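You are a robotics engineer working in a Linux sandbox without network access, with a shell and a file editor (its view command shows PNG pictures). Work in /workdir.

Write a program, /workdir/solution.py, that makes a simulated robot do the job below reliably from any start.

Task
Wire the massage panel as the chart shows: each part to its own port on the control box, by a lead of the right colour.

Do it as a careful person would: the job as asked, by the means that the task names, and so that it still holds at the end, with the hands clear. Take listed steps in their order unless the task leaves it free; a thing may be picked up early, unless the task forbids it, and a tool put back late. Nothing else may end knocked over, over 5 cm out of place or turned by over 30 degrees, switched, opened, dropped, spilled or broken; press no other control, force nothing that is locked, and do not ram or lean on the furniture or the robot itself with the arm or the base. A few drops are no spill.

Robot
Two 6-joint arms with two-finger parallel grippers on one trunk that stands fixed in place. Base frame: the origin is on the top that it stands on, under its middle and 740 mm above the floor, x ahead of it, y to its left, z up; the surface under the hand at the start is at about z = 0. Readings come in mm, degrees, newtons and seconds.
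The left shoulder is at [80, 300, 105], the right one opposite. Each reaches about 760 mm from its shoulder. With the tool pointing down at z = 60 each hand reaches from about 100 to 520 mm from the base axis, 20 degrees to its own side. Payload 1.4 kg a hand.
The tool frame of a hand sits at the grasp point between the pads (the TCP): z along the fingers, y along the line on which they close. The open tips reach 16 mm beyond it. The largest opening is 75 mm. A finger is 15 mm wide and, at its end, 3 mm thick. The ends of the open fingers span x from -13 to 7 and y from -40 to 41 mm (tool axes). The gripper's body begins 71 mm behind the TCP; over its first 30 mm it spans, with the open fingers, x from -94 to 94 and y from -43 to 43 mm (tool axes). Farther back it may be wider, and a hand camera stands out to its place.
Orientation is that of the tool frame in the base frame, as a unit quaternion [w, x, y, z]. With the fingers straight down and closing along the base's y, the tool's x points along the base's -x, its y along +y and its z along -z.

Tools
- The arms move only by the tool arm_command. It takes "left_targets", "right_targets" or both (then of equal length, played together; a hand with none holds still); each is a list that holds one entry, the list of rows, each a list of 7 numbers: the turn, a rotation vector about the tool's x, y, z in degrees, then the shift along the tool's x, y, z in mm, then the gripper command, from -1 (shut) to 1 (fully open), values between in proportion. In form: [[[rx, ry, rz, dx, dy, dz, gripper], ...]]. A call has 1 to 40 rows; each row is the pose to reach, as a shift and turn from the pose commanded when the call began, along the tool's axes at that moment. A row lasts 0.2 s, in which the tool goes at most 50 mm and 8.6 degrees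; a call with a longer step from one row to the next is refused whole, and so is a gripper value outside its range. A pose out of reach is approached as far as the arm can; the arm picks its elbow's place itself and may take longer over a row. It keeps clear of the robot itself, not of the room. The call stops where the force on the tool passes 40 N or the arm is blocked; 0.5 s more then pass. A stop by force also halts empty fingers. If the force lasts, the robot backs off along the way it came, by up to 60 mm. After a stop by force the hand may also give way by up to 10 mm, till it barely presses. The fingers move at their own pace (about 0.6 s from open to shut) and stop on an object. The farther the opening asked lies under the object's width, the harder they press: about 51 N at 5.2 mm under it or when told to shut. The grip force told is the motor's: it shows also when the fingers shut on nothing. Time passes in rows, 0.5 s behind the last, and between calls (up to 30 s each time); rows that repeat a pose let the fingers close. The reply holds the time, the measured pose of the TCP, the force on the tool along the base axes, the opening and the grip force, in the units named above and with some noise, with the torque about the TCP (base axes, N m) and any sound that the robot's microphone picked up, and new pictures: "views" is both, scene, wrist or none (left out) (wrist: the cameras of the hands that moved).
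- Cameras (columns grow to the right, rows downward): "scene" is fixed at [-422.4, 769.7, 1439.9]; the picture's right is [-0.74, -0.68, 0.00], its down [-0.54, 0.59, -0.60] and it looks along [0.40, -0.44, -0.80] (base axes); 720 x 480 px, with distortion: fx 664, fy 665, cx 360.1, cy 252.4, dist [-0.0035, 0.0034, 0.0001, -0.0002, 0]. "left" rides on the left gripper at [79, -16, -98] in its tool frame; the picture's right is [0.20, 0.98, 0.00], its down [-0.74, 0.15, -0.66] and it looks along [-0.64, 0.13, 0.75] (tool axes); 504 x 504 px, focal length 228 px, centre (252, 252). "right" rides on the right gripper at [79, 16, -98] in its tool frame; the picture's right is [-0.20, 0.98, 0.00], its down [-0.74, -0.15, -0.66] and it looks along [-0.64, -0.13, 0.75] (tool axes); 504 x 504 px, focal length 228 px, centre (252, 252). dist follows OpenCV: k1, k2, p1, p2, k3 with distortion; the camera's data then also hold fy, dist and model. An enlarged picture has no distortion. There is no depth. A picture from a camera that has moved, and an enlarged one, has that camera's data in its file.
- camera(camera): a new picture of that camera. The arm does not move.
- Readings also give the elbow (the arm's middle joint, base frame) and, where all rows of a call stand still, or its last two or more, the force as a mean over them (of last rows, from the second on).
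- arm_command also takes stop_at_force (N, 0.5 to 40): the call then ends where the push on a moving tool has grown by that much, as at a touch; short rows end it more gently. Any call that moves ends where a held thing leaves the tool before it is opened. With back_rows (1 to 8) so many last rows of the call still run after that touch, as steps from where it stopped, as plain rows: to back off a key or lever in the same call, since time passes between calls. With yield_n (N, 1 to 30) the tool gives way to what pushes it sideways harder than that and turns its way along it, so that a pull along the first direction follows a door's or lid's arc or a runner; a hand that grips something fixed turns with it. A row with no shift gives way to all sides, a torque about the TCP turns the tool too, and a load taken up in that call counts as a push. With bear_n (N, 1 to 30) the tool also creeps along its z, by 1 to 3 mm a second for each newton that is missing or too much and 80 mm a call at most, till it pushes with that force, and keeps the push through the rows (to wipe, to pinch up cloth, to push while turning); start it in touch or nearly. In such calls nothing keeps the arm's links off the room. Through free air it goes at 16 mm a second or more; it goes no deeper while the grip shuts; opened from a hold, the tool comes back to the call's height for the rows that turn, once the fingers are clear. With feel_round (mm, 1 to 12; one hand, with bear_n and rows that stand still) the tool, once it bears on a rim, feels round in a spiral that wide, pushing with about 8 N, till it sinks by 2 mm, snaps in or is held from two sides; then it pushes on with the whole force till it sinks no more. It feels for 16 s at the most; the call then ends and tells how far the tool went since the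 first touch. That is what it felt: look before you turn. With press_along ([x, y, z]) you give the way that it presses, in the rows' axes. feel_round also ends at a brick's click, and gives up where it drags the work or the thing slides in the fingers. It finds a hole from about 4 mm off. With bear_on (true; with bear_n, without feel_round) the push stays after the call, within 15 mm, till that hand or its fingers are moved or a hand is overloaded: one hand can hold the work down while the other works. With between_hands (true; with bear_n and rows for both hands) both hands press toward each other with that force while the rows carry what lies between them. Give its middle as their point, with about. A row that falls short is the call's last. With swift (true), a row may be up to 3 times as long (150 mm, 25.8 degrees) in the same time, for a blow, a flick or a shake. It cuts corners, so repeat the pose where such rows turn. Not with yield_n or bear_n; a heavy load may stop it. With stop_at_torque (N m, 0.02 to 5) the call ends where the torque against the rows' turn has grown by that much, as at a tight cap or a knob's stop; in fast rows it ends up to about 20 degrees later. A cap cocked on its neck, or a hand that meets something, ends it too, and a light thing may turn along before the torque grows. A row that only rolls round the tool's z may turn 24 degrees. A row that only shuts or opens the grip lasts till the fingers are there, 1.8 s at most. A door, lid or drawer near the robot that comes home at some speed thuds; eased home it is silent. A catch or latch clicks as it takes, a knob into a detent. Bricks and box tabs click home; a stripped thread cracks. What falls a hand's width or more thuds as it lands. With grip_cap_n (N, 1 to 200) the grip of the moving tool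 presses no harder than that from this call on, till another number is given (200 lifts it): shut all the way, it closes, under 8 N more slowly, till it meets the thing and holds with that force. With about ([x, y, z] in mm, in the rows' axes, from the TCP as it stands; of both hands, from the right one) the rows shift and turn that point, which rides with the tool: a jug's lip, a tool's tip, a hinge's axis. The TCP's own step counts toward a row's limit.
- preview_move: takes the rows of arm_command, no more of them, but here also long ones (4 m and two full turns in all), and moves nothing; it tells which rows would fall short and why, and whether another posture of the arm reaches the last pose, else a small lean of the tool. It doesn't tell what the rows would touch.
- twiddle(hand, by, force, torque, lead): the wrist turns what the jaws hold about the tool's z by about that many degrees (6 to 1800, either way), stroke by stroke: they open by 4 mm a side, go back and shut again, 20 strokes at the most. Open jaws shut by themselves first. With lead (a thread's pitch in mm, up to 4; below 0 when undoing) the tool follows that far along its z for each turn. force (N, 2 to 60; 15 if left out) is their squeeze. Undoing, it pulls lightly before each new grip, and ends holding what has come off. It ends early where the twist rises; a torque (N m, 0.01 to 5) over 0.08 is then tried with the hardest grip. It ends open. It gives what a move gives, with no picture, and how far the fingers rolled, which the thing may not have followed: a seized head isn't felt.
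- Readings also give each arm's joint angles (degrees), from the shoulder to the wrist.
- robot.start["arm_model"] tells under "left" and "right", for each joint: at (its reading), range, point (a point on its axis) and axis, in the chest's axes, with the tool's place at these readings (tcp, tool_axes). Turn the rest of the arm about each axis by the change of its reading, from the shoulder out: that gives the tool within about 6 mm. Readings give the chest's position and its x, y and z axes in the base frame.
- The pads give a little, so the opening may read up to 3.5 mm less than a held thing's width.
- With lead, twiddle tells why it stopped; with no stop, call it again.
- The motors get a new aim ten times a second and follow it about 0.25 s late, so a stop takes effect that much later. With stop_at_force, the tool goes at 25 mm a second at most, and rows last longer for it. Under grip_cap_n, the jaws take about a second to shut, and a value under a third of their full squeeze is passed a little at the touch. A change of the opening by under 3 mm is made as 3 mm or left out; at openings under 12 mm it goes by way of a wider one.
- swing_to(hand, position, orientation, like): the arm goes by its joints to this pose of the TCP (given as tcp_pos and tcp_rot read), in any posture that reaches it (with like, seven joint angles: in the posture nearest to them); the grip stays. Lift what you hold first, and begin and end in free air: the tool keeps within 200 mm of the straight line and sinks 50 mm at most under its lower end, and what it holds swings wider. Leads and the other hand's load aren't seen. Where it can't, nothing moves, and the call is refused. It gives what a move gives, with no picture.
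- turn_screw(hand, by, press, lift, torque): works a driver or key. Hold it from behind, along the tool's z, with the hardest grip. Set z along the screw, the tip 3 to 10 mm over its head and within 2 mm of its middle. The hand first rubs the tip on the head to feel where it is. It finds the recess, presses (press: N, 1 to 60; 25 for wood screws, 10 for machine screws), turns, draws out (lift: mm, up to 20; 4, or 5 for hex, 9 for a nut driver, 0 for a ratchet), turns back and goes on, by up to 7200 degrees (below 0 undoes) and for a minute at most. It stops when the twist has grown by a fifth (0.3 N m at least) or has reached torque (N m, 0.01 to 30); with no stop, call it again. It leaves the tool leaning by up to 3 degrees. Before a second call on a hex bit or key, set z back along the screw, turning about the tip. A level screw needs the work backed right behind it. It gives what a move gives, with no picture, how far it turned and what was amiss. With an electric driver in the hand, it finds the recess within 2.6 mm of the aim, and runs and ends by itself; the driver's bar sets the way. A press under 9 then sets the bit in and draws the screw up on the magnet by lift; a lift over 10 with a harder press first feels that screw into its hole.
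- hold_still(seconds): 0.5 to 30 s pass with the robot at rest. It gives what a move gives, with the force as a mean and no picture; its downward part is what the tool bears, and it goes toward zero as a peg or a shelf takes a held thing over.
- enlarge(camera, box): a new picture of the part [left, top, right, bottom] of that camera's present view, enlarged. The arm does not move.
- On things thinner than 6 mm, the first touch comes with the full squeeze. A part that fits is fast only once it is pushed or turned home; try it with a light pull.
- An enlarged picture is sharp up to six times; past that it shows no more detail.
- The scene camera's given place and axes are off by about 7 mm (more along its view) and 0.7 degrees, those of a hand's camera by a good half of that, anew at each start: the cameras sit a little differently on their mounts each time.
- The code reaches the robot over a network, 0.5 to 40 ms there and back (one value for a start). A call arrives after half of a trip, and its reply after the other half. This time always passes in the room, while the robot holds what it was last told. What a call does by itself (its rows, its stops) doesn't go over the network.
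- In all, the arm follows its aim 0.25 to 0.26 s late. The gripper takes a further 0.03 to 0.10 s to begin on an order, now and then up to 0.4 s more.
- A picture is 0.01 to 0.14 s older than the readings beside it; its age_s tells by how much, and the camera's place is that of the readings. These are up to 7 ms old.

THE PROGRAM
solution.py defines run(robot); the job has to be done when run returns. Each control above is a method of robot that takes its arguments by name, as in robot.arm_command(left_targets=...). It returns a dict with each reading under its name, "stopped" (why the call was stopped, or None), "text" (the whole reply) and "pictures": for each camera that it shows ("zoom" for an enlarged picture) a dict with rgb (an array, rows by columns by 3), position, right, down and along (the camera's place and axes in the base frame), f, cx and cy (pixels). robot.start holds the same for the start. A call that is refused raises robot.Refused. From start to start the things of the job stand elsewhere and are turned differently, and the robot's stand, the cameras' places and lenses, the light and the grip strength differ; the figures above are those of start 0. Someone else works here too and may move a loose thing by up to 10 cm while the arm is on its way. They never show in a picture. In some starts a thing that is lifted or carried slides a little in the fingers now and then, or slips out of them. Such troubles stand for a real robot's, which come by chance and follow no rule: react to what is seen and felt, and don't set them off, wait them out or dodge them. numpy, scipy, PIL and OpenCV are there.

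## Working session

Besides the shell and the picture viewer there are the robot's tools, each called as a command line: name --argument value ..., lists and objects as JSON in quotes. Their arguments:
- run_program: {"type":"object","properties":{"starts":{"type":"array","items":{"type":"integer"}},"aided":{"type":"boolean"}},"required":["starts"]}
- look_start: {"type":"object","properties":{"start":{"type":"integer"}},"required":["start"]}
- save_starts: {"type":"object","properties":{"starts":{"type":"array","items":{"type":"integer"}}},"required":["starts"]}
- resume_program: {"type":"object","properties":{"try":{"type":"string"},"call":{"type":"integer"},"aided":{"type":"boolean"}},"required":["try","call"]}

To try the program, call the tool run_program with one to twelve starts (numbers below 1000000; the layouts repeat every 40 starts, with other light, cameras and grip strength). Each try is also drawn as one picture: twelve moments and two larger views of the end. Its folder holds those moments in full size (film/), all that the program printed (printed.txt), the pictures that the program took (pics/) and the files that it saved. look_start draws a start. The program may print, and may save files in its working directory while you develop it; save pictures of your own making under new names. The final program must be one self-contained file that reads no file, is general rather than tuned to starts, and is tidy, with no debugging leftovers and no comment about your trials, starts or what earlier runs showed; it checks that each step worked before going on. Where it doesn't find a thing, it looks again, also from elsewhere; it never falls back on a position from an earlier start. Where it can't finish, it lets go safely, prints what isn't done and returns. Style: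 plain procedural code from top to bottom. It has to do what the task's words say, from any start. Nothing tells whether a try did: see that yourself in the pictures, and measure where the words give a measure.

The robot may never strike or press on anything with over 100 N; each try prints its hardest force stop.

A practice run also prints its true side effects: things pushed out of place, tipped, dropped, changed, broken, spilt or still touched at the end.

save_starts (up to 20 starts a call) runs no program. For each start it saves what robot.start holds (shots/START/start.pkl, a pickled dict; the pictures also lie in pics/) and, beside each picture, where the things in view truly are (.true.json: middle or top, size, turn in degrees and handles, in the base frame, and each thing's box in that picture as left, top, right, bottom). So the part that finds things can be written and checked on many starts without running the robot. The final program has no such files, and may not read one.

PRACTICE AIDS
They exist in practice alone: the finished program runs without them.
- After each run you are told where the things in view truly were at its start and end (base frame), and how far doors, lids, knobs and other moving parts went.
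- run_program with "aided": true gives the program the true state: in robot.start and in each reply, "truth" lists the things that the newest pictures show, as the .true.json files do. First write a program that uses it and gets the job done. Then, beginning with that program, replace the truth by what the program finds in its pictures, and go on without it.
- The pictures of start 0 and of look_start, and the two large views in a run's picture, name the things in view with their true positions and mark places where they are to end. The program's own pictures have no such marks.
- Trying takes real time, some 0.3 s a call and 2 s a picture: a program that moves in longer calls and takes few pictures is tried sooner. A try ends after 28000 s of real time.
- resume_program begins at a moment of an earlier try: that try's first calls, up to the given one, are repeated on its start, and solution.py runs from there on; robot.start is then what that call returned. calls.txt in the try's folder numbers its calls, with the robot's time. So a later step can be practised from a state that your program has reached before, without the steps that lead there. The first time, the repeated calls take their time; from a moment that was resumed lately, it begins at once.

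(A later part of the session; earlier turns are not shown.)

View /workdir/pics/m.png

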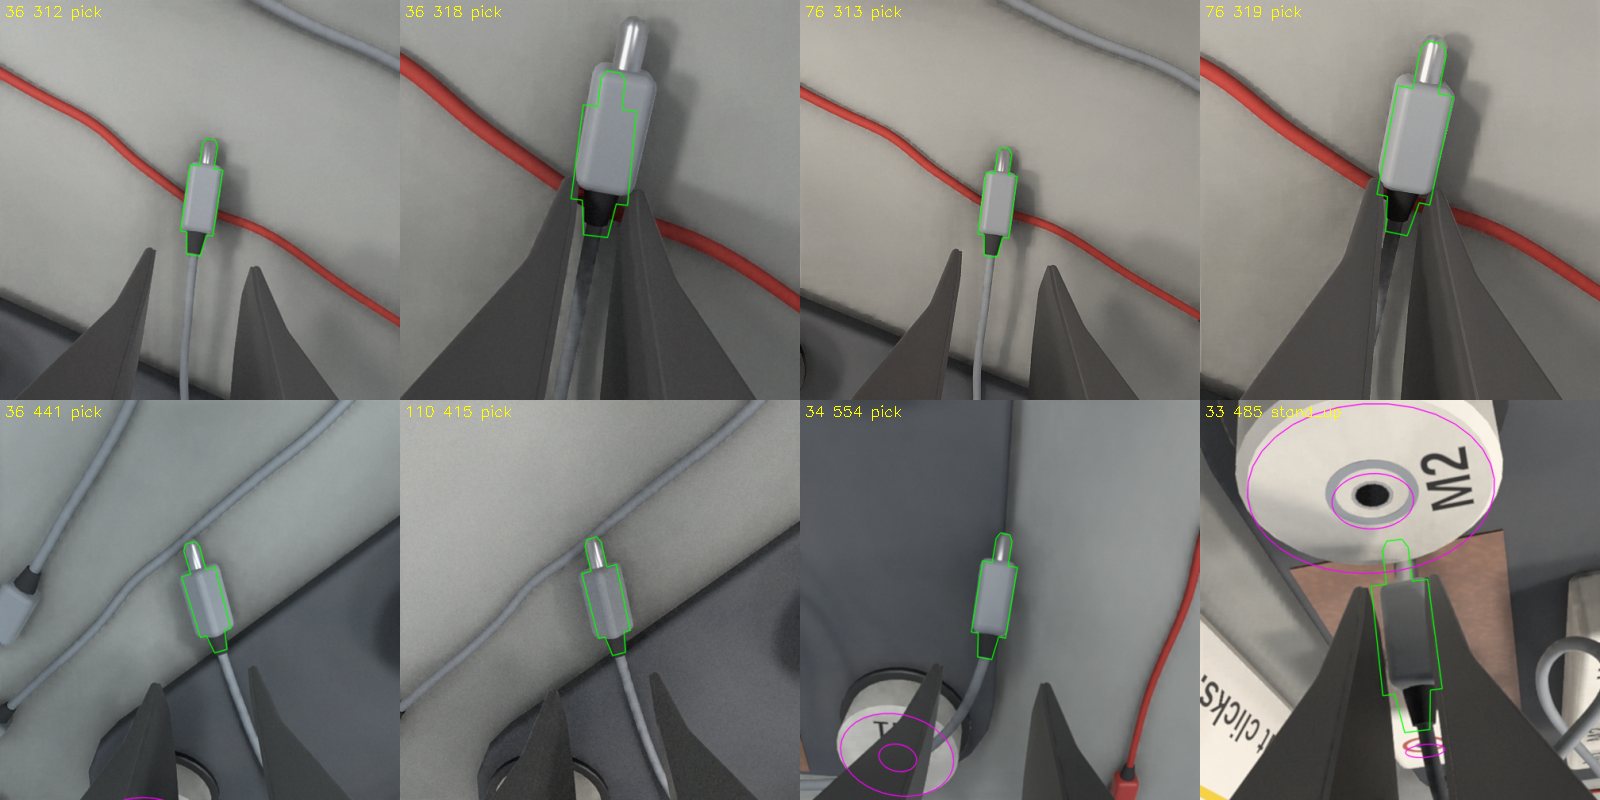

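```bash
cd /workdir/src && ls -la && wc -l p*.py && cat mk && cat final.py
```

```text
total 292
drwxr-xr-x 2 agent agent  4096 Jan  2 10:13 .
drwxr-xr-x 9 agent agent  4096 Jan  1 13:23 ..
-rw-r--r-- 1 agent agent   405 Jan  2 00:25 b.py
-rw-r--r-- 1 agent agent   729 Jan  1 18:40 c.py
-rw-r--r-- 1 agent agent   547 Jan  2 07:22 cl.py
-rw-r--r-- 1 agent agent   619 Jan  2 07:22 cp.py
-rw-r--r-- 1 agent agent   891 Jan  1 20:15 crop.py
-rw-r--r-- 1 agent agent   674 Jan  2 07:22 cs.py
-rw-r--r-- 1 agent agent  4855 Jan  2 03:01 dbg.py
-rw-r--r-- 1 agent agent  1754 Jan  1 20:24 ev.py
-rw-r--r-- 1 agent agent  1216 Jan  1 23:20 ez.py
-rw-r--r-- 1 agent agent   383 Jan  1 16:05 final.py
-rw-r--r-- 1 agent agent  1212 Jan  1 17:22 hf.py
-rw-r--r-- 1 agent agent  1589 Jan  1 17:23 hf2.py
-rw-r--r-- 1 agent agent  1779 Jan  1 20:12 hop.py
-rw-r--r-- 1 agent agent  2346 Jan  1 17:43 lay.py
-rw-r--r-- 1 agent agent   441 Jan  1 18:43 lay2.py
-rw-r--r-- 1 agent agent   824 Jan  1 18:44 lay3.py
-rw-r--r-- 1 agent agent  1066 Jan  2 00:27 lh.py
-rw-r--r-- 1 agent agent   695 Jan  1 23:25 lk.py
-rwxr-xr-x 1 agent agent   417 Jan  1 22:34 mk
-rw-r--r-- 1 agent agent  1053 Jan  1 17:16 mot.py
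-rw-r--r-- 1 agent agent   692 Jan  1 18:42 mot2.py
-rwxr-xr-x 1 agent agent   289 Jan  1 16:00 n.sh
-rw-r--r-- 1 agent agent  1487 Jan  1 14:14 off.py
-rw-r--r-- 1 agent agent 14552 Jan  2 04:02 p1.py
-rw-r--r-- 1 agent agent 15130 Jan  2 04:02 p2.py
-rw-r--r-- 1 agent agent 15736 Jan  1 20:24 p3.py
-rw-r--r-- 1 agent agent 35449 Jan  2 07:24 p4.py
-rw-r--r-- 1 agent agent   526 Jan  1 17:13 pan.py
-rw-r--r-- 1 agent agent   821 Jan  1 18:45 piv.py
-rw-r--r-- 1 agent agent   966 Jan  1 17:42 pk.py
-rw-r--r-- 1 agent agent   623 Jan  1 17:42 pk2.py
-rw-r--r-- 1 agent agent   877 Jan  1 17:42 pk3.py
-rw-r--r-- 1 agent agent   531 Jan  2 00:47 pl.py
-rw-r--r-- 1 agent agent   778 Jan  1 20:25 pp.py
-rw-r--r-- 1 agent agent   680 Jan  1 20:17 prev.py
-rw-r--r-- 1 agent agent  1207 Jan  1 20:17 prev2.py
-rw-r--r-- 1 agent agent   830 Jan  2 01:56 q1.py
-rw-r--r-- 1 agent agent  1410 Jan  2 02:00 q2.py
-rw-r--r-- 1 agent agent  1070 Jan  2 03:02 q3.py
-rw-r--r-- 1 agent agent   520 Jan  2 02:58 q4.py
-rw-r--r-- 1 agent agent  1084 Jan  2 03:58 q5.py
-rw-r--r-- 1 agent agent  1038 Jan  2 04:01 q6.py
-rw-r--r-- 1 agent agent  1806 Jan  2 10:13 q7.py
-rw-r--r-- 1 agent agent  1083 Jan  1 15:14 t.py
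-rw-r--r-- 1 agent agent   638 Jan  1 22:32 top.py
-rw-r--r-- 1 agent agent   244 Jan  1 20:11 tq.py
-rwxr-xr-x 1 agent agent   343 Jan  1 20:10 tr.sh
-rw-r--r-- 1 agent agent  1238 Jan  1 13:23 v.py
-rw-r--r-- 1 agent agent  1275 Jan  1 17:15 w.py
-rw-r--r-- 1 agent agent  1189 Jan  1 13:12 x1.py
-rw-r--r-- 1 agent agent   947 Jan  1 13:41 x2.py
-rw-r--r-- 1 agent agent   389 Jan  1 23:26 y.py
-rw-r--r-- 1 agent agent   572 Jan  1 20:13 z.py
  382 p1.py
  313 p2.py
  298 p3.py
  741 p4.py
    8 pan.py
   15 piv.py
   13 pk.py
   14 pk2.py
   10 pk3.py
    8 pl.py
   10 pp.py
   11 prev.py
   14 prev2.py
 1837 total
#!/bin/bash
# mk [peek 0/1] [run call]
cd /workdir/src; cat p1.py p2.py p3.py p4.py dbg.py > ../solution.py
echo "PEEKING=${1:-0}" >> ../solution.py
if [ -n "$2" ]; then echo "RESUME=('$2',$3)"; else echo "RESUME=None"; fi >> ../solution.py
echo "LIMIT=${LIMIT:-4}" >> ../solution.py
python3 -m py_compile ../solution.py
echo "UNPLUG='${UNPLUG:-}'.split()" >> ../solution.py
echo "UPTO='${UPTO:-}'" >> ../solution.py
import re
s=''.join(open(f'/workdir/src/p{i}.py').read() for i in (1,2,3,4))
s='\n'.join(l for l in s.split('\n') if not re.match(r'\s*(note\(|peek\(|checkpoint\(|if FORCE\()',l))
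s=re.sub(r'\n+# -----','\n\n\n# -----',s).rstrip()+'\n'
open('/workdir/solution.py','w').write(s); compile(s,'solution.py','exec'); print(len(s.split('\n')),'lines; longest',max(map(len,s.split('\n'))))
```

```bash
cd /workdir/src && sed -n 1,420p p4.py
```

```text
# ---------------------------------------------------------------- planning

def spare(job, arm, point, azimuth, tilt, room=8, margin=2):
    """True if the arm can stand there, and a little higher, with room around the hand."""
    T = hand_pose(point, azimuth, tilt)
    higher = hand_pose(point + 18 * UP, azimuth, tilt)
    return min(reach(arm, T), reach(arm, higher)) > margin and clearance(job, T) > room and clear_of_shoulder(arm, T)


def fingers_fit(T, gap):
    """True if the fingertips, opened to `gap`, come down on neither the panel nor its parts."""
    tips = apply(T, [(x, side * (gap / 2 + y), z) for side in (-1, 1)
                     for x, y, z in ((-8, 3, 16), (5, 3, 16), (-14, 6, 4), (7, 6, 4))])
    return (tips[:, 2] - ground(tips, 1.5)).min() > -4


def plan_pick(job, arm, plug, reverse=False, slack=0):
    """The handiest grip by which the arm can take a plug, best well behind its middle; or None.

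    The camera stands on the side of the pin, or in `reverse` on that of the cord. Beside an edge,
    the fingers open less and come down off centre. `slack` narrows the margins.
    """
    liked, axis = 10 if reverse else max(-15, plug.pitch - 62), plug_axis(plug.azimuth, plug.pitch)
    ways = [(swing, OPEN_GAP, 0) for swing in range(-30, 31, 10) if abs(swing) <= 20 + 3 * slack]
    ways += [(0, NARROW_GAP, aside) for aside in range(-1 - slack, 2 + slack)]
    options = sorted((2 * abs(swing) + abs(tilt - liked) + 2 * (OPEN_GAP - gap) + 20 * abs(aside) + 12 * (7 - back),
                      plug.azimuth + 180 * reverse + swing, tilt, gap, aside, back)
                     for swing, gap, aside in ways for tilt in range(-25, 35, 5)
                     for back in ((1,) if reverse else (7, 5, 3, 1)) if -68 < tilt - plug.pitch < 14 + slack)
    for cost, azimuth, tilt, gap, aside, back in options:
        point = plug.centre - back * axis + aside * heading(azimuth + 90)
        if (fingers_fit(hand_pose(point, azimuth, tilt), gap)
                and spare(job, arm, point + 2 * UP, azimuth, tilt, 8 - slack, 2 - slack / 2)):
            return SimpleNamespace(cost=cost, point=point, azimuth=azimuth, tilt=tilt, gap=gap, back=back)
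    return None


def plan_drag(job, arm, plug):
    """The way over the free table by which the arm can drag a plug so that its lead follows; or None."""
    likely = plug.pitch < 15 and (plug.fit > .65 or not ground(plug.centre, 22))
    grip = likely and plan_pick(job, arm, plug, reverse=True)
    for swing in (0, 20, -20, 40, -40, 60, -60, 80, -80) if grip else ():
        way = (60 + swing ** 2 / 80) * heading(plug.azimuth + swing)
        path = plug.centre + np.outer([.3, .65, 1], way)
        x, y, _ = apply(invert(job.room), path[-1])
        if (x < CHART_FOOT and abs(y) < 380 and not ground(path[-1], 25) and ground(path, 22).max() <= PANEL_TOP
                and min(clearance(job, eased_pose(arm, point, grip.azimuth, grip.tilt)) for point in path) > 10):
            return way
    return None


def view_blocked(job, arm, socket, azimuth):
    """True if a seated plug would stand between the camera and the socket."""
    sight = heading(azimuth + 8 * arm.side)[:2]
    others = [np.subtract(other, socket) for other in job.seated]
    return any(0 < other @ sight < 50 and abs(other @ [sight[1], -sight[0]]) < 11 for other in others)


def plan_insertion(job, arm, socket, liked, tilts=range(LEAST_TILT, 42, 4)):
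    """An azimuth close to `liked`, and a tilt, at which the arm can plug into a socket, or None."""
    def cost(azimuth, tilt):
        elbow = joints_for(arm, hand_pose(point, azimuth, tilt))[2]
        return (abs(azimuth - liked) + 3 * abs(tilt - tilts[0]) + 3 * max(62 - elbow, 0)
                + 45 * view_blocked(job, arm, socket, azimuth))

    point = at_height(socket, SOCKET_TOP + 16)
    options = sorted((cost(azimuth, tilt), azimuth, tilt) for azimuth in liked + np.arange(-170, 180, 10)
                     for tilt in tilts)
    return next((SimpleNamespace(cost=cost, azimuth=azimuth, tilt=tilt) for cost, azimuth, tilt in options
                 if spare(job, arm, point, azimuth, tilt, 15)), None)


def plan_wall(job, arm, most_tilt, near, azimuth, anchor=None):
    """A place on a motor's side, the way toward it and the hand's tilt, to stand a plug upright; or None.

    It should be close to `near` and take little turning from `azimuth`. If the lead has a seated end,
    it must be within reach of that and should face away from it, lest the cord wind round the plug.
    The less the tilt, the better the camera tells where the wall is.
    """
    def turning(point, one, other):
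        return abs(twist(arm, point, one) - twist(arm, point, other))

    options = []
    for motor in MOTORS:
        plugged = any(span(motor, socket) < 1 for socket in job.seated)
        for inward in range(0, 360, 15):
            point = motor - MOTOR_RADIUS * heading(inward)
            cost = span(point, near) + .5 * turning(point, inward, azimuth) + 150 * plugged
            if anchor is None:
                options.append((cost, point, inward))
            elif span(point, anchor) < 190:
                askew = turning(point, inward, azimuth_of(point[:2] - anchor))
                options.append((cost + .5 * askew + 100 * (askew > 90), point, inward))
    return next(((point, inward, tilt) for _, point, inward in sorted(options, key=lambda option: option[0])
                 for tilt in range(LEAST_TILT, most_tilt + 1, 4)
                 if spare(job, arm, point + 6 * heading(inward) + 12 * UP, inward, tilt)
                 and spare(job, arm, point - 28 * heading(inward) + 10 * UP, inward, max(tilt, 30))), None)


def plan_second_end(job, plug, anchor, socket, slack=0):
    """Which arm brings the free end of a lead from `anchor` to the socket, and how; or None."""
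    liked = azimuth_of(np.subtract(socket, anchor))
    if plug.colour == "yellow":
        liked += SLACK_TURN["left" if plug.centre[1] > 0 else "right"]
    plans = []
    for arm in job.arms:
        grip = plan_pick(job, arm, plug, slack=slack)
        fitting = grip and plan_insertion(job, arm, socket, liked)
        wall = fitting and plan_wall(job, arm, fitting.tilt, socket, grip.azimuth, anchor)
        if wall:
            plans.append(SimpleNamespace(arm=arm, wall=wall, azimuth=fitting.azimuth, tilt=fitting.tilt,
                                         cost=.5 * fitting.cost + grip.cost + .3 * span(wall[0], socket)))
    return min(plans, key=lambda plan: plan.cost, default=None)


def crosses_lead(job, start, end):
    """True if the way between two places, seen from above, cuts a lead that is in at both ends."""
    def left_of(a, b, point):
        return wrap(azimuth_of(np.subtract(point, a)) - azimuth_of(np.subtract(b, a))) > 0

    return any(left_of(start, end, a) != left_of(start, end, b) and left_of(a, b, start) != left_of(a, b, end)
               for _, a, b in WIRING.values() if a in job.seated and b in job.seated)


def plan_first_end(job, arm, lead):
    """To which side of the box the arm lays a lead out, and how it plugs it into its port; or None.

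    An arm that faces the panel best lays the slackest leads to the front left, away from the other ports.
    """
    ways = [(0, 90 * side, at_height((-10, lead.port[1] + 215 * side), 15)) for side in (-1, 1)]
    if faces_panel(arm) and span(lead.port, lead.socket) < 110:
        ways.append((-400, 135, at_height(lead.port, 15) + 215 * heading(135)))
    plans = []
    for cost, way, spot in ways:
        free_end, askew = (SimpleNamespace(colour=lead.colour, centre=spot + 10 * UP, azimuth=azimuth, pitch=40)
                           for azimuth in (way, way - 20 * np.sign(way)))
        then = plan_second_end(job, free_end, lead.port, lead.socket)
        fitting = then and plan_insertion(job, arm, lead.port, wrap(way + 180))
        if fitting:
            cost += (fitting.cost + then.cost + .3 * span(spot, lead.socket) + max(span(spot, base_of(arm)) - 640, 0)
                     + 150 * crosses_lead(job, spot[:2], lead.port) + 120 * (not plan_pick(job, then.arm, askew)))
            plans.append(SimpleNamespace(arm=arm, azimuth=fitting.azimuth, tilt=fitting.tilt, cost=cost, spot=spot))
    return min(plans, key=lambda plan: plan.cost, default=None)


# ---------------------------------------------------------------- looking for plugs

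def nearest_arm(job, place):
    return min(job.arms, key=lambda arm: span(base_of(arm), place))


def look_at(job, place, distance, azimuth=None, least_tilt=-20):
    """Bring the nearest arm's camera over a place, as steeply as it may; return that arm, or None."""
    arm = nearest_arm(job, place)
    if azimuth is None:
        azimuth = azimuth_of(base_of(arm) - place)
    for closer, swing, tilt in product((0, 30), (0, 30, -30, 60, -60, 90, -90), range(least_tilt, 45, 5)):
        goal = viewing(arm, place, distance - closer, azimuth + swing, tilt)
        T = hand_pose(*goal)
        if reach(arm, T) > 2 and clearance(job, T) > 15 and clear_of_shoulder(arm, T):
            take_turn(job, arm)
            if abs(reading(arm, "finger_gap") - OPEN_GAP) > 4:
                set_gap(arm, OPEN_GAP)
            travel(arm, goal)
            return arm
    return None


def look_for(job, colour, place, radius, pitches, azimuth=None):
    """The loose plugs of a colour around a place, except those that have fooled the hand three times."""
    arm = look_at(job, place, 280, azimuth)
    if not arm:
        return []
    plugs = find_plugs(job, arm, take_picture(arm, place, 210 / radius), colour, place, radius, pitches)
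    return [plug for plug in plugs if sum(span(plug.centre, missed) < 10 for missed in job.missed) < 3
            and all(np.linalg.norm(np.cross(unit(plug.centre - plug.eye), at_height(socket, 52) - plug.eye)) > 18
                    for socket in job.seated)]


def find_loose_lead(job, lead, plans):
    """Search the table for a plug of the lead's colour, and for the plan of an arm that can take it.

    Returns them, or None, and the plugs that were seen but are out of reach.
    """
    best = min(plans, key=lambda plan: plan.cost)
    near = best.spot if faces_panel(best.arm) and lead.colour == "grey" else base_of(best.arm)
    side = USUAL_SIDE.get(lead.colour, 1 if near[1] > 0 else -1)
    rows = [(-170, 145), (-170, 290)] if lead.colour == "yellow" else [(-170, 290), (-170, 145)]
    rows += [(-50, 320), (80, 300), (-40, 130), (80, 120)]
    aside = 55 * heading(140 * lead.searches) * (lead.searches > 0)
    places = [apply(job.room, (x, y * way, 6)) + aside for x, y in rows for way in (side, -side)]
    seen = []
    for place in lead.lost_at[-1:] + places:
        plugs = [plug for plug in look_for(job, lead.colour, at_height(place, 6), 150, (0, 20))
                 if all(span(plug.centre, spot) > 90 for spot in job.abandoned)]
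        options = [(plan.cost + grip.cost + .5 * abs(plug.centre[1]) - 100 * plug.fit, plug, plan)
                   for plug in plugs for plan in plans
                   for grip in [plan_pick(job, plan.arm, plug, slack=min(lead.searches, 4))] if grip]
        if options:
            return min(options, key=lambda option: option[0])[1:], seen
        seen += plugs
    return None, seen


def check_pitch(job, plug):
    """From above, a flat plug can pass for a steep one; a look from its side tells which it is."""
    azimuth = min(plug.azimuth + 90, plug.azimuth - 90, key=lambda azimuth: heading(azimuth)[0])
    arm = plug.pitch > 12 and look_at(job, plug.centre, 200, azimuth, 20)
    if not arm:
        return plug
    again = find_again(arm, take_picture(arm, plug.centre, 3), plug)
    note(' side',plug,again)
    return again if again.fit > .65 else plug


def find_free_end(job, lead, anchor):
    """Look for the plug at the other end of a seated one: where it was laid, then all around.

    Beside the panel, where other grey leads may lie, it has to point away from the seated end.
    """
    outward = azimuth_of(lead.spot[:2] - anchor)
    views = [(place, None) for place in lead.lost_at[-1:]]
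    views += [(lead.spot, outward + swing) for swing in np.sign(wrap(180 - outward)) * np.array([50, 0, -40])]
    views += [(anchor + 130 * heading(outward + swing)[:2], None) for swing in (0, 50, -50, 110, -110, 180)]
    for place, azimuth in views:
        plugs = look_for(job, lead.colour, at_height(place, 15), 100, (5, 25, 50), azimuth)
        for plug in sorted(plugs, key=lambda plug: span(plug.centre, place) - 200 * plug.fit):
            askew = abs(wrap(plug.azimuth - azimuth_of(plug.centre[:2] - anchor)))
            if (plug.fit > .68 and span(plug.centre, anchor) < 265
                    and (askew < 50 or ground(plug.centre, 22) or lead.colour != "grey")):
                return check_pitch(job, plug)
    return None


def look_at_panel(job, distance, azimuth=None):
    arm = look_at(job, SOCKET_TOP * UP, distance, azimuth)
    if not arm:
        raise RuntimeError("the panel is out of sight")
    return take_picture(arm)


def follow_panel(job):
    """If the panel has shifted since the first look, move the frame with it. Returns a picture of it."""
    for _ in range(3):
        picture = look_at_panel(job, 300, 180)
        (x, y, angle), fit = find_panel_shift(picture)
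        seen = pose(turn(2, angle), (x, y, 0))
        if job.first_seen is None:
            job.first_seen = seen
        back = job.first_seen @ invert(seen)
        note('panel',-back[:2,3],-azimuth_of(back[:3,0]),fit)
        if fit < .4 or np.linalg.norm(apply(back, MOTORS) - MOTORS, axis=1).max() < 2.5:
            break
        job.room = back @ job.room
        for arm in job.arms:
            arm.error[6:9] += apply(back, base_of(arm)) - base_of(arm)
            arm.error[0] += azimuth_of(back[:3, 0])
    return picture


def check_panel(job):
    """Follow the panel, and forget the seated plugs whose sockets show empty from two sides."""
    def showing_empty(sockets, picture):
        holes = find_holes(picture, (0, 0), (280, 360))
        return [socket for socket in sockets if any(span(socket, hole) < 7 for hole in holes)]

    suspects = showing_empty(job.seated, follow_panel(job))
    if suspects:
        note('suspects',suspects)
        for socket in showing_empty(suspects, look_at_panel(job, 350)):
            del job.seated[socket]


# ---------------------------------------------------------------- handling a plug

def approach(job, arm, sighted, reverse=False):
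    """Look at a plug from close by and bring the open fingers just over it. Returns it with its grip."""
    def best_grip():
        return plan_pick(job, arm, plug, reverse) or plan_pick(job, arm, plug, reverse, slack=4)

    take_turn(job, arm)
    job.missed.append(sighted.centre)
    plug, height = sighted, SAFE_HEIGHT
    grip = best_grip()
    for _ in range(3):
        travel(arm, (grip.point - 10 * heading(grip.azimuth) + 40 * UP, grip.azimuth, grip.tilt), height)
        before, plug, height = plug, find_again(arm, take_picture(arm, plug.centre, 2.5), sighted), 0
        grip = best_grip()
        note('pick',plug,grip)
        if plug.fit < GOOD_FIT or not grip:
            raise RuntimeError("the plug can't be taken where it was seen")
        if span(before.centre, plug.centre) < 8 and abs(wrap(before.azimuth - plug.azimuth)) < 15:
            break
    if abs(reading(arm, "finger_gap") - grip.gap) > 3:
        set_gap(arm, grip.gap)
    glide(arm, (grip.point + 25 * UP, grip.azimuth, grip.tilt))
    settle(arm, hand_pose(grip.point + 13 * UP, grip.azimuth, grip.tilt))
    if span(stance(arm)[0], grip.point) > 12:
        raise RuntimeError("the hand can't get over the plug")
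    return plug, grip


def lower_around(arm, grip):
    """Lower the fingers around a plug as far as what lies under them lets them; return where they are to shut.

    If one comes down on a neighbouring plug, they try again closer to the sides of this one.
    """
    for attempt, aside in enumerate((0, 0, 2, -2)):
        point = grip.point + aside * heading(grip.azimuth + 90)
        if attempt:
            rise(arm, max(point[2] + 14 - stance(arm)[0][2], 4), 5)
            set_gap(arm, NARROW_GAP)
            settle(arm, hand_pose(point + 13 * UP, grip.azimuth, grip.tilt))
        move(arm, hand_pose(point - 2.5 * UP, grip.azimuth, grip.tilt), step=3, stop_at_force=26)
        note('  probe',stance(arm)[0]-point,reading(arm,'wrist_force'))
        if stance(arm)[0][2] < point[2] + 3.3 or (reading(arm, "wrist_force")[2] < 15 and not arm.reply["stopped"]):
            break
        note('  BLOCKED')
    return at_height(point, stance(arm)[0][2] + 1.2)


def close_on(arm, plug, grip):
    """Take hold of the plug that lies under the open fingers."""
    azimuth, tilt = grip.azimuth, grip.tilt
    point = grip.point = lower_around(arm, grip)
    move(arm, hand_pose(point, azimuth, tilt))
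    squeeze(arm)
    note('  gap',reading(arm,'finger_gap'),reading(arm,'finger_force'))
    for roll in (22, -22):
        if reading(arm, "finger_gap") > 13.5:
            # Gripped corner to corner: come again with the hand rolled, so that the plug turns flat.
            set_gap(arm, 24)
            R = from_rotvec(roll * plug_axis(azimuth, plug.pitch)) @ hand_pose(point, azimuth, tilt)[:3, :3]
            move(arm, pose(R, point + 2 * UP - R @ PAD), step=3)
            squeeze(arm)
            note('  rolled gap',roll,reading(arm,'finger_gap'),reading(arm,'finger_force'))
    if not holding(arm):
        raise RuntimeError("the fingers missed the plug")


def pick(job, arm, sighted):
    """Take a plug by its body, once more if the fingers have only its rear, and lift it a little."""
    plug, grip = approach(job, arm, sighted)
    close_on(arm, plug, grip)
    arm.held = held_plug(plug.colour, 90 - plug.pitch + grip.tilt, grip.back)
    seen = see_held_plug(arm, arm.held.angle)
    if seen.fit > 1.6 and seen.ahead > 11:
        note('  REGRIP')
        arm.held = None
        set_gap(arm, NARROW_GAP + 3)
        grip.point = grip.point + (seen.ahead - 5) * plug_axis(grip.azimuth, 90 - seen.angle + grip.tilt)
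        move(arm, hand_pose(at_height(grip.point, stance(arm)[0][2] + 3), grip.azimuth, grip.tilt), step=3)
        close_on(arm, plug, grip)
        arm.held = held_plug(plug.colour, seen.angle, 5)
    glide(arm, (grip.point + 40 * UP - 15 * heading(grip.azimuth), grip.azimuth, grip.tilt), step=15)
    measure_plug(arm)
    job.missed.pop()


def draw_out(job, plugs):
    """Drag a lead on by its far plug, if it is among these, as its near one lies too close to an arm."""
    pairs = [(plug, nearest_arm(job, plug.centre)) for plug in plugs]
    for plug, arm in sorted(pairs, key=lambda pair: -span(pair[0].centre, base_of(pair[1])) - 100 * pair[0].fit):
        way = plan_drag(job, arm, plug)
        if way is not None:
            note('DRAW OUT',plug,way)
            plug, grip = approach(job, arm, plug, reverse=True)
            close_on(arm, plug, grip)
            glide(arm, *((at_height(grip.point + share * way, height), grip.azimuth, grip.tilt)
                         for share, height in ((.1, grip.point[2] + 15), (1, 22), (1, 10))), step=8)
            let_go(arm)
            job.missed.pop()
            return True
    return False


def carry(arm, goal, landing):
    """Lift a whole lead, land its far end, and draw it out from there to `goal`.

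    The lead goes round the panel's front where there is room, and else high over it.
    """
    here, azimuth, _ = stance(arm)
    above = landing + 65 * heading(goal[1])
    crossing = here[1] * above[1] < 0
    route = [(at_height((here[0], np.sign(here[1]) * max(abs(here[1]), 200)), CARRY_HEIGHT), azimuth, 15)]
    if abs(here[1]) < 100 or (crossing and faces_panel(arm)):
        route = [(at_height(here, CARRY_HEIGHT), azimuth, 15), (at_height(here, CROSSING_HEIGHT), goal[1], 15),
                 (at_height(landing, CROSSING_HEIGHT), goal[1], 15)]
    elif crossing:
        route += [(at_height((-200, 170 * np.sign(y)), CARRY_HEIGHT), goal[1], 15) for y in (here[1], above[1])]
    glide(arm, (here + 40 * UP, azimuth, 15), *route, (at_height(above, CARRY_HEIGHT), goal[1], 15), step=25)
    peek(arm,above)
    arc = [(at_height(goal[0] + share * (above - goal[0]), height), *goal[1:])
           for share, height in ((.95, 215), (.55, 200), (.25, 160), (.03, 112))]
    glide(arm, *arc, goal, step=16)
    peek(arm,above)


def swing_over(arm, goal, anchor):
    """Take a lead's free end to a stance, as high over the other leads as its length allows."""
    start, route = stance(arm), []
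    for share in np.linspace(0, 1, 8):
        point, azimuth, tilt = between(arm, start, goal, share)
        dome = 50 + np.sqrt(max(205 ** 2 - span(point, anchor) ** 2, 0))
        height = min(dome, SAFE_HEIGHT, point[2] + 1.2 * span(start[0], goal[0]))
        route.append((at_height(point, max(point[2], height)), azimuth, tilt))
    glide(arm, *route, goal, step=22)


def before_wall(arm, plan, height, shift=0):
    """The stance in which the held plug's pin points at the wall, `height` above its top."""
    point, azimuth, tilt = plan.wall
    tilt = max(tilt, min(arm.held.angle - 60, 30))
    return stance_for(point + shift - 11 * heading(azimuth) + height * UP, azimuth, tilt, arm.held.tip)


def stand_upright(arm, plan):
    """Push the pin against a motor's side under a light grip, rising as the plug swings round,
    till it sits so that it is upright at the planned tilt of the hand.
```

```bash
cd /workdir/src && sed -n 420,760p p4.py
```

```text
    `plan.beyond` keeps how much farther off than it looks that wall has turned out to be.
    """
    def sine(angle):
        return np.sin(np.radians(angle))

    def see_wall():
        motor = plan.wall[0] + MOTOR_RADIUS * inward
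        return find_motor(take_picture(arm, motor, 2.6), motor) - (MOTOR_RADIUS + 2.5) * inward

    def lean_on_wall(lean, hand_tilt, pushes=1):
        goal = (point + (plan.beyond - 1 - length * sine(lean)) * inward
                + max(length * sine(90 - lean) - 9 - .275 * lean, 12 if lean < 20 else -99) * UP)
        for _ in range(pushes):
            forget_aim(arm)
            move(arm, hand_pose(goal, azimuth, hand_tilt), step=3)
            note('  push',lean,plan.beyond,(stance(arm)[0]-goal)@inward,stance(arm)[0][2]-goal[2],reading(arm,'wrist_force'),reading(arm,'finger_force'))
            if (goal - stance(arm)[0]) @ inward < 1.2:
                break
        return stance(arm)[0]

    def learn(lean):
        plan.beyond += np.clip(.9 * ((pads - point) @ inward + 1 + length * sine(lean) - plan.beyond), -4, 5)

    measure_plug(arm)
    _, azimuth, tilt = plan.wall
    last_lean = plan.tilt - tilt
    inward, length = heading(azimuth), arm.held.ahead + nose(arm.held.colour) - 2
    glide(arm, before_wall(arm, plan, 15), step=15)
    point = see_wall()
    if span(point, plan.wall[0]) > 14:
        raise RuntimeError("the panel has shifted")
    start = before_wall(arm, plan, -15, point - plan.wall[0])
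    move(arm, hand_pose(start[0] + 30 * UP, *start[1:]))
    settle(arm, hand_pose(*start), 2)
    squeeze(arm, 3)
    for lean, hand_tilt in ((40, start[2]), (27 + last_lean / 2, (start[2] + tilt) / 2)):
        if arm.held.angle - start[2] > lean - 8:
            lean_on_wall(lean, hand_tilt, 2)
    lean_on_wall(last_lean + 15, tilt)
    point = see_wall()
    for lean in last_lean + np.array([6, 2, 2, 2]):
        pads = lean_on_wall(lean, tilt)
        seen = see_held_plug(arm, tilt + lean, at_wall=True)
        if seen.fit < 1.65 or seen.angle < plan.tilt + 6 or plan.beyond > 10:
            break
        learn(seen.angle - tilt)
    squeeze(arm)
    move(arm, *(hand_pose(at_height(pads - 16 * inward, z), azimuth, tilt) for z in (pads[2], SOCKET_TOP + 52)),
         step=10)
    arm.held = held_plug(arm.held.colour, tilt + lean, arm.held.ahead)
    measure_plug(arm)
    learn(arm.held.angle - tilt)


def push_home(arm, tilt):
    """Push along the plug, if need be rocking it about its tip, till it clicks; then ease off."""
    start, along = stance(arm)[0], held_axis(tilt).tolist()
    rocking = [[*(angle * axis), 0, 0, 0] for axis in (np.array([0, 1, 0]), held_axis(tilt + 90))
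               for angle in (3, 6, 0, -6, -3, 0)]
    for force, rows in ((27, [[0] * 6] * 8), (30, rocking)):
        send_rows(arm, rows, bear_n=force, press_along=along, about=arm.held.tip.tolist())
        note('  feel',stance(arm)[0]-start,reading(arm,'wrist_force'),arm.clicked)
        if arm.clicked or start[2] - stance(arm)[0][2] > PINS[arm.held.colour][0] + 8:
            break
    send_rows(arm, [[0] * 6] * 3, bear_n=3, press_along=along)
    note('  eased',stance(arm)[0]-start,reading(arm,'wrist_force'))
    forget_aim(arm)
    return arm.clicked


def push_again(arm, floor, tilt):
    """If the pin is well down in its hole, let the plug straighten, take it higher up and push once more."""
    seen = see_held_plug(arm, tilt, at_wall=True)
    note('  depth',floor-apply(tool_now(arm),seen.tip)[2],seen)
    if seen.fit < 1.65 or floor - apply(tool_now(arm), seen.tip)[2] < 6:
        return False
    set_gap(arm, NARROW_GAP)
    rise(arm, max(5 - seen.ahead, 1), 3)
    squeeze(arm)
    arm.held = held_plug(seen.colour, tilt, max(seen.ahead, 5))
    return holding(arm) and push_home(arm, tilt)


def insert(arm, socket, azimuth, tilt, nudge):
    """Set the pin down by the socket, hop it into the hole as the camera shows, and push it home."""
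    def tip_at(point):
        return hand_pose(point, azimuth, tilt, arm.held.tip)

    aim, arm.clicked = socket - 7.5 * heading(azimuth) - 4.5 * UP, False
    settle(arm, tip_at(aim + 21 * UP), 1.5, 10)
    for hop in range(7):
        above = aim + (11 if hop else 16) * UP
        move(arm, tip_at(above - 5 * heading(azimuth + 30)), tip_at(above - 3 * UP), tip_at(aim), step=2.5)
        picture = take_picture(arm, socket, 3.6)
        tip = apply(picture.tool, arm.held.tip)
        if hop == 0:
            floor = tip[2]
            aim[2] = floor - 4.5
        sunk = np.clip(floor - tip[2], 0, 2)
        pin = on_level(picture, project(picture, tip), SOCKET_TOP - .25 - sunk)
        miss = at_height(find_ring(picture, socket) + nudge - pin, 0)
        note('  hop',hop,'aim',aim-socket,'tip',tip-socket,'miss',miss[:2],reading(arm,'wrist_force'))
        if hop and (sunk > 1.8 or np.linalg.norm(miss) < .6 + .15 * hop):
            return push_home(arm, tilt) or push_again(arm, floor, tilt)
        if np.linalg.norm(miss) > 22:
            break
        move(arm, tip_at(aim + 11 * UP), step=4)
        aim += miss * (.8 if hop else 1)
    return False


def let_go(arm):
    """Open the fingers and draw them straight up along the lead."""
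    set_gap(arm, 23)
    arm.held = None
    rise(arm, 40, 12)
    rise(arm, max(SAFE_HEIGHT - stance(arm)[0][2], 0), 20)


def plug_in(job, plan, socket, anchor=None):
    """Stand the held plug upright and seat it. A lead with no seated end is laid out on the way."""
    arm, place, plan.beyond, failures = plan.arm, at_height(socket, SOCKET_TOP), 0.0, 0
    for _ in range(8):
        tilts, arrived = arm.held.angle + np.array([2, 4, 0, 6]), span(stance(arm)[0], place) < 25
        fitting = (arm.held.angle < np.clip(plan.tilt + 11, 36 * arrived, 48)
                   and plan_insertion(job, arm, socket, plan.azimuth, tilts))
        note(' fitting',fitting)
        if not fitting:
            if arm.held.angle < plan.tilt + 4 or (arrived and not anchor):
                break
            if anchor:
                swing_over(arm, before_wall(arm, plan, 38), anchor)
            else:
                travel(arm, before_wall(arm, plan, 38), LOW_HEIGHT, 22)
            stand_upright(arm, plan)
            continue
        above = place + 45 * UP - 7.5 * heading(fitting.azimuth)
        goal = stance_for(above, fitting.azimuth, fitting.tilt, arm.held.tip)
        if arrived:
            travel(arm, goal, 0, 10)
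        elif anchor:
            swing_over(arm, goal, anchor)
        else:
            carry(arm, goal, place + 1.15 * (plan.spot - place))
        measure_plug(arm)
        if abs(arm.held.angle + 2 - fitting.tilt) > 4:
            continue
        if insert(arm, place, fitting.azimuth, fitting.tilt, 1.5 * (failures > 1) * heading(120 * failures)):
            job.seated[socket] = SimpleNamespace(arm=arm, stance=stance(arm), held=arm.held, misses=0)
            let_go(arm)
            peek(arm,place)
            return
        failures += 1
        rise(arm, place[2] + 70 - stance(arm)[0][2], 6)
        arm.held.fit = 0.0
        measure_plug(arm)
    raise RuntimeError("the plug did not go in")


def lay_down(job, arm, lead):
    """Put the held plug flat on the table: out from its seated end, or where the lead was taken."""
    anchor = next((end for end in (lead.port, lead.socket) if end in job.seated), None)
    if anchor:
        place, azimuth = lead.spot, azimuth_of(lead.spot[:2] - anchor)
    else:
        place, azimuth = lead.home.get(arm.name, (apply(job.room, (-170, 240 * arm.side, 0)), 180))
    tilt = next((tilt for tilt in range(int(max(-15, arm.held.angle - 90)), 30, 3)
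                 if spare(job, arm, at_height(place, 20), azimuth, tilt)), 15)
    lean, length = np.radians(arm.held.angle - tilt), np.linalg.norm(arm.held.tip - PAD)
    flat = at_height(place, ground(place, 30) + 9)
    goal = flat + length * ((1 - np.sin(lean)) * heading(azimuth) + max(np.cos(lean), 0) * UP), azimuth, tilt
    if anchor:
        swing_over(arm, goal, anchor)
    else:
        carry(arm, goal, place - 250 * heading(azimuth))
    lead.lost_at.append(place)
    if lean < np.radians(70):
        squeeze(arm, 3)
        glide(arm, ((goal[0] + flat) / 2, azimuth, tilt), (flat, azimuth, tilt), step=4)
    let_go(arm)


def unplug(job, lead, socket):
    """Take a seated plug as it was let go, pull it out, and put the lead back on the table."""
    arm, (point, azimuth, tilt) = job.seated[socket].arm, job.seated[socket].stance
    take_turn(job, arm)
    set_gap(arm, NARROW_GAP + 3)
    travel(arm, (point + 35 * UP, azimuth, tilt), step=22)
    settle(arm, hand_pose(point + 3 * UP, azimuth, tilt))
    squeeze(arm)
    if not holding(arm):
        job.seated[socket].misses += 1
        if job.seated[socket].misses > 1 and reading(arm, "finger_gap") < 6:
            del job.seated[socket]
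        raise RuntimeError("the fingers missed the seated plug")
    arm.held = job.seated.pop(socket).held
    rise(arm, 45, 4)
    lay_down(job, arm, lead)


# ---------------------------------------------------------------- the job

def first_end(job, lead):
    """Plug a lead from the table into its port, with its other end laid out beside the box."""
    plans = [plan for plan in (plan_first_end(job, arm, lead) for arm in job.arms) if plan]
    note('plans',[(p.arm.name,p) for p in plans])
    if not plans:
        raise RuntimeError("the port is out of reach")
    found, out_of_reach = find_loose_lead(job, lead, plans)
    if not found:
        if draw_out(job, out_of_reach):
            return
        lead.searches += 1
        raise RuntimeError(f"no {lead.colour} lead is in reach")
    plug, plan = found
    if not ground(plug.centre, 22):
        lead.home[plan.arm.name] = plug.centre, plug.azimuth
    pick(job, plan.arm, plug)
    plan.wall = plan_wall(job, plan.arm, plan.tilt, *stance(plan.arm)[:2])
    note('wall',plan.wall)
    if not plan.wall:
        raise RuntimeError("there is no place to stand the plug upright")
    lead.spot, lead.tries, lead.lost_at = plan.spot, 0, []
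    plug_in(job, plan, lead.port)


def second_end(job, lead, anchor):
    """Plug in the free end of a lead whose other end is in the socket `anchor`.

    Where that end can't be had after a second look, or has given trouble five times, the lead
    comes out again, to be laid out anew.
    """
    socket = lead.socket if anchor == lead.port else lead.port
    lead.tries += 1
    plug = lead.tries <= 5 and find_free_end(job, lead, anchor)
    plan = plug and plan_second_end(job, plug, anchor, socket, 4 * (lead.tries > 1))
    note('free',plug,plan and plan.arm.name,plan)
    if FORCE(lead): plan=None; lead.tries=2
    if plan:
        pick(job, plan.arm, plug)
        plug_in(job, plan, socket, anchor)
    elif lead.tries == 1:
        lead.lost_at += [plug.centre] if plug else []
        raise RuntimeError("the free end can't be had")
    else:
        unplug(job, lead, anchor)
    check_panel(job)


def recover(job, lead):
    """After a setback, put down what is held, bring the hand up empty, and look the panel over."""
    for attempt in range(3):
        arm = job.busy
        try:
            if attempt == 0 and arm.held and reading(arm, "finger_gap") > 1.5:
                squeeze(arm)
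                lay_down(job, arm, lead)
            else:
                if arm.held or arm.grip < -.9:
                    lead.lost_at.append(stance(arm)[0])
                let_go(arm)
            return check_panel(job)
        except (RuntimeError, arm.robot.Refused) as trouble:
            print(f"{lead.name}: {trouble}.")
            note('TROUBLE',trouble)
    raise RuntimeError("the arm can't get clear")


def connect(job, lead):
    """Work on a lead till both its ends are seated, or the attempts are used up."""
    last_search = lead.searches + 3
    for _ in range(14):
        seated = [end for end in (lead.port, lead.socket) if end in job.seated]
        if len(seated) == 2 or lead.searches == last_search:
            return
        checkpoint(job,lead.name,len(seated))
        try:
            if seated:
                second_end(job, lead, seated[0])
            else:
                first_end(job, lead)
        except (RuntimeError, job.busy.robot.Refused) as trouble:
            print(f"{lead.name}: {trouble}.")
            note('TROUBLE',trouble)
            peek(job.busy,stance(job.busy)[0])
            recover(job, lead)


def unwired(job):
    return [lead for lead in job.leads if lead.port not in job.seated or lead.socket not in job.seated]


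def wire(job):
    for _ in range(3):
        job.missed = []
        for lead in unwired(job):
            job.abandoned = [other.spot for other in unwired(job) if other is not lead and other.port in job.seated]
            connect(job, lead)
    park(job.busy)


def run(robot):
    arms = [new_arm(robot, name) for name in ("left", "right")]
    leads = [SimpleNamespace(name=name, colour=colour, port=port, socket=socket,
                             spot=None, home={}, lost_at=[], tries=0, searches=0)
             for name, (colour, port, socket) in WIRING.items()]
    job = SimpleNamespace(arms=arms, busy=arms[1], leads=leads, seated={}, missed=[], abandoned=[],
                          room=np.eye(4), first_seen=None)
    try:
        if not find_panel(job):
            raise RuntimeError("the panel was not found")
        job.arms = [arm for arm in arms if calibrate(job, arm)]
        if not job.arms:
            raise RuntimeError("neither hand could be located against the panel")
        follow_panel(job)
        wire(job)
    except (RuntimeError, robot.Refused) as trouble:
        print(f"Stopped: {trouble}.")
        set_gap(job.busy, OPEN_GAP)
    left = [lead.name for lead in unwired(job)]
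    print(f"Not wired: {', '.join(left)}." if left else "All seven parts are wired.")
```

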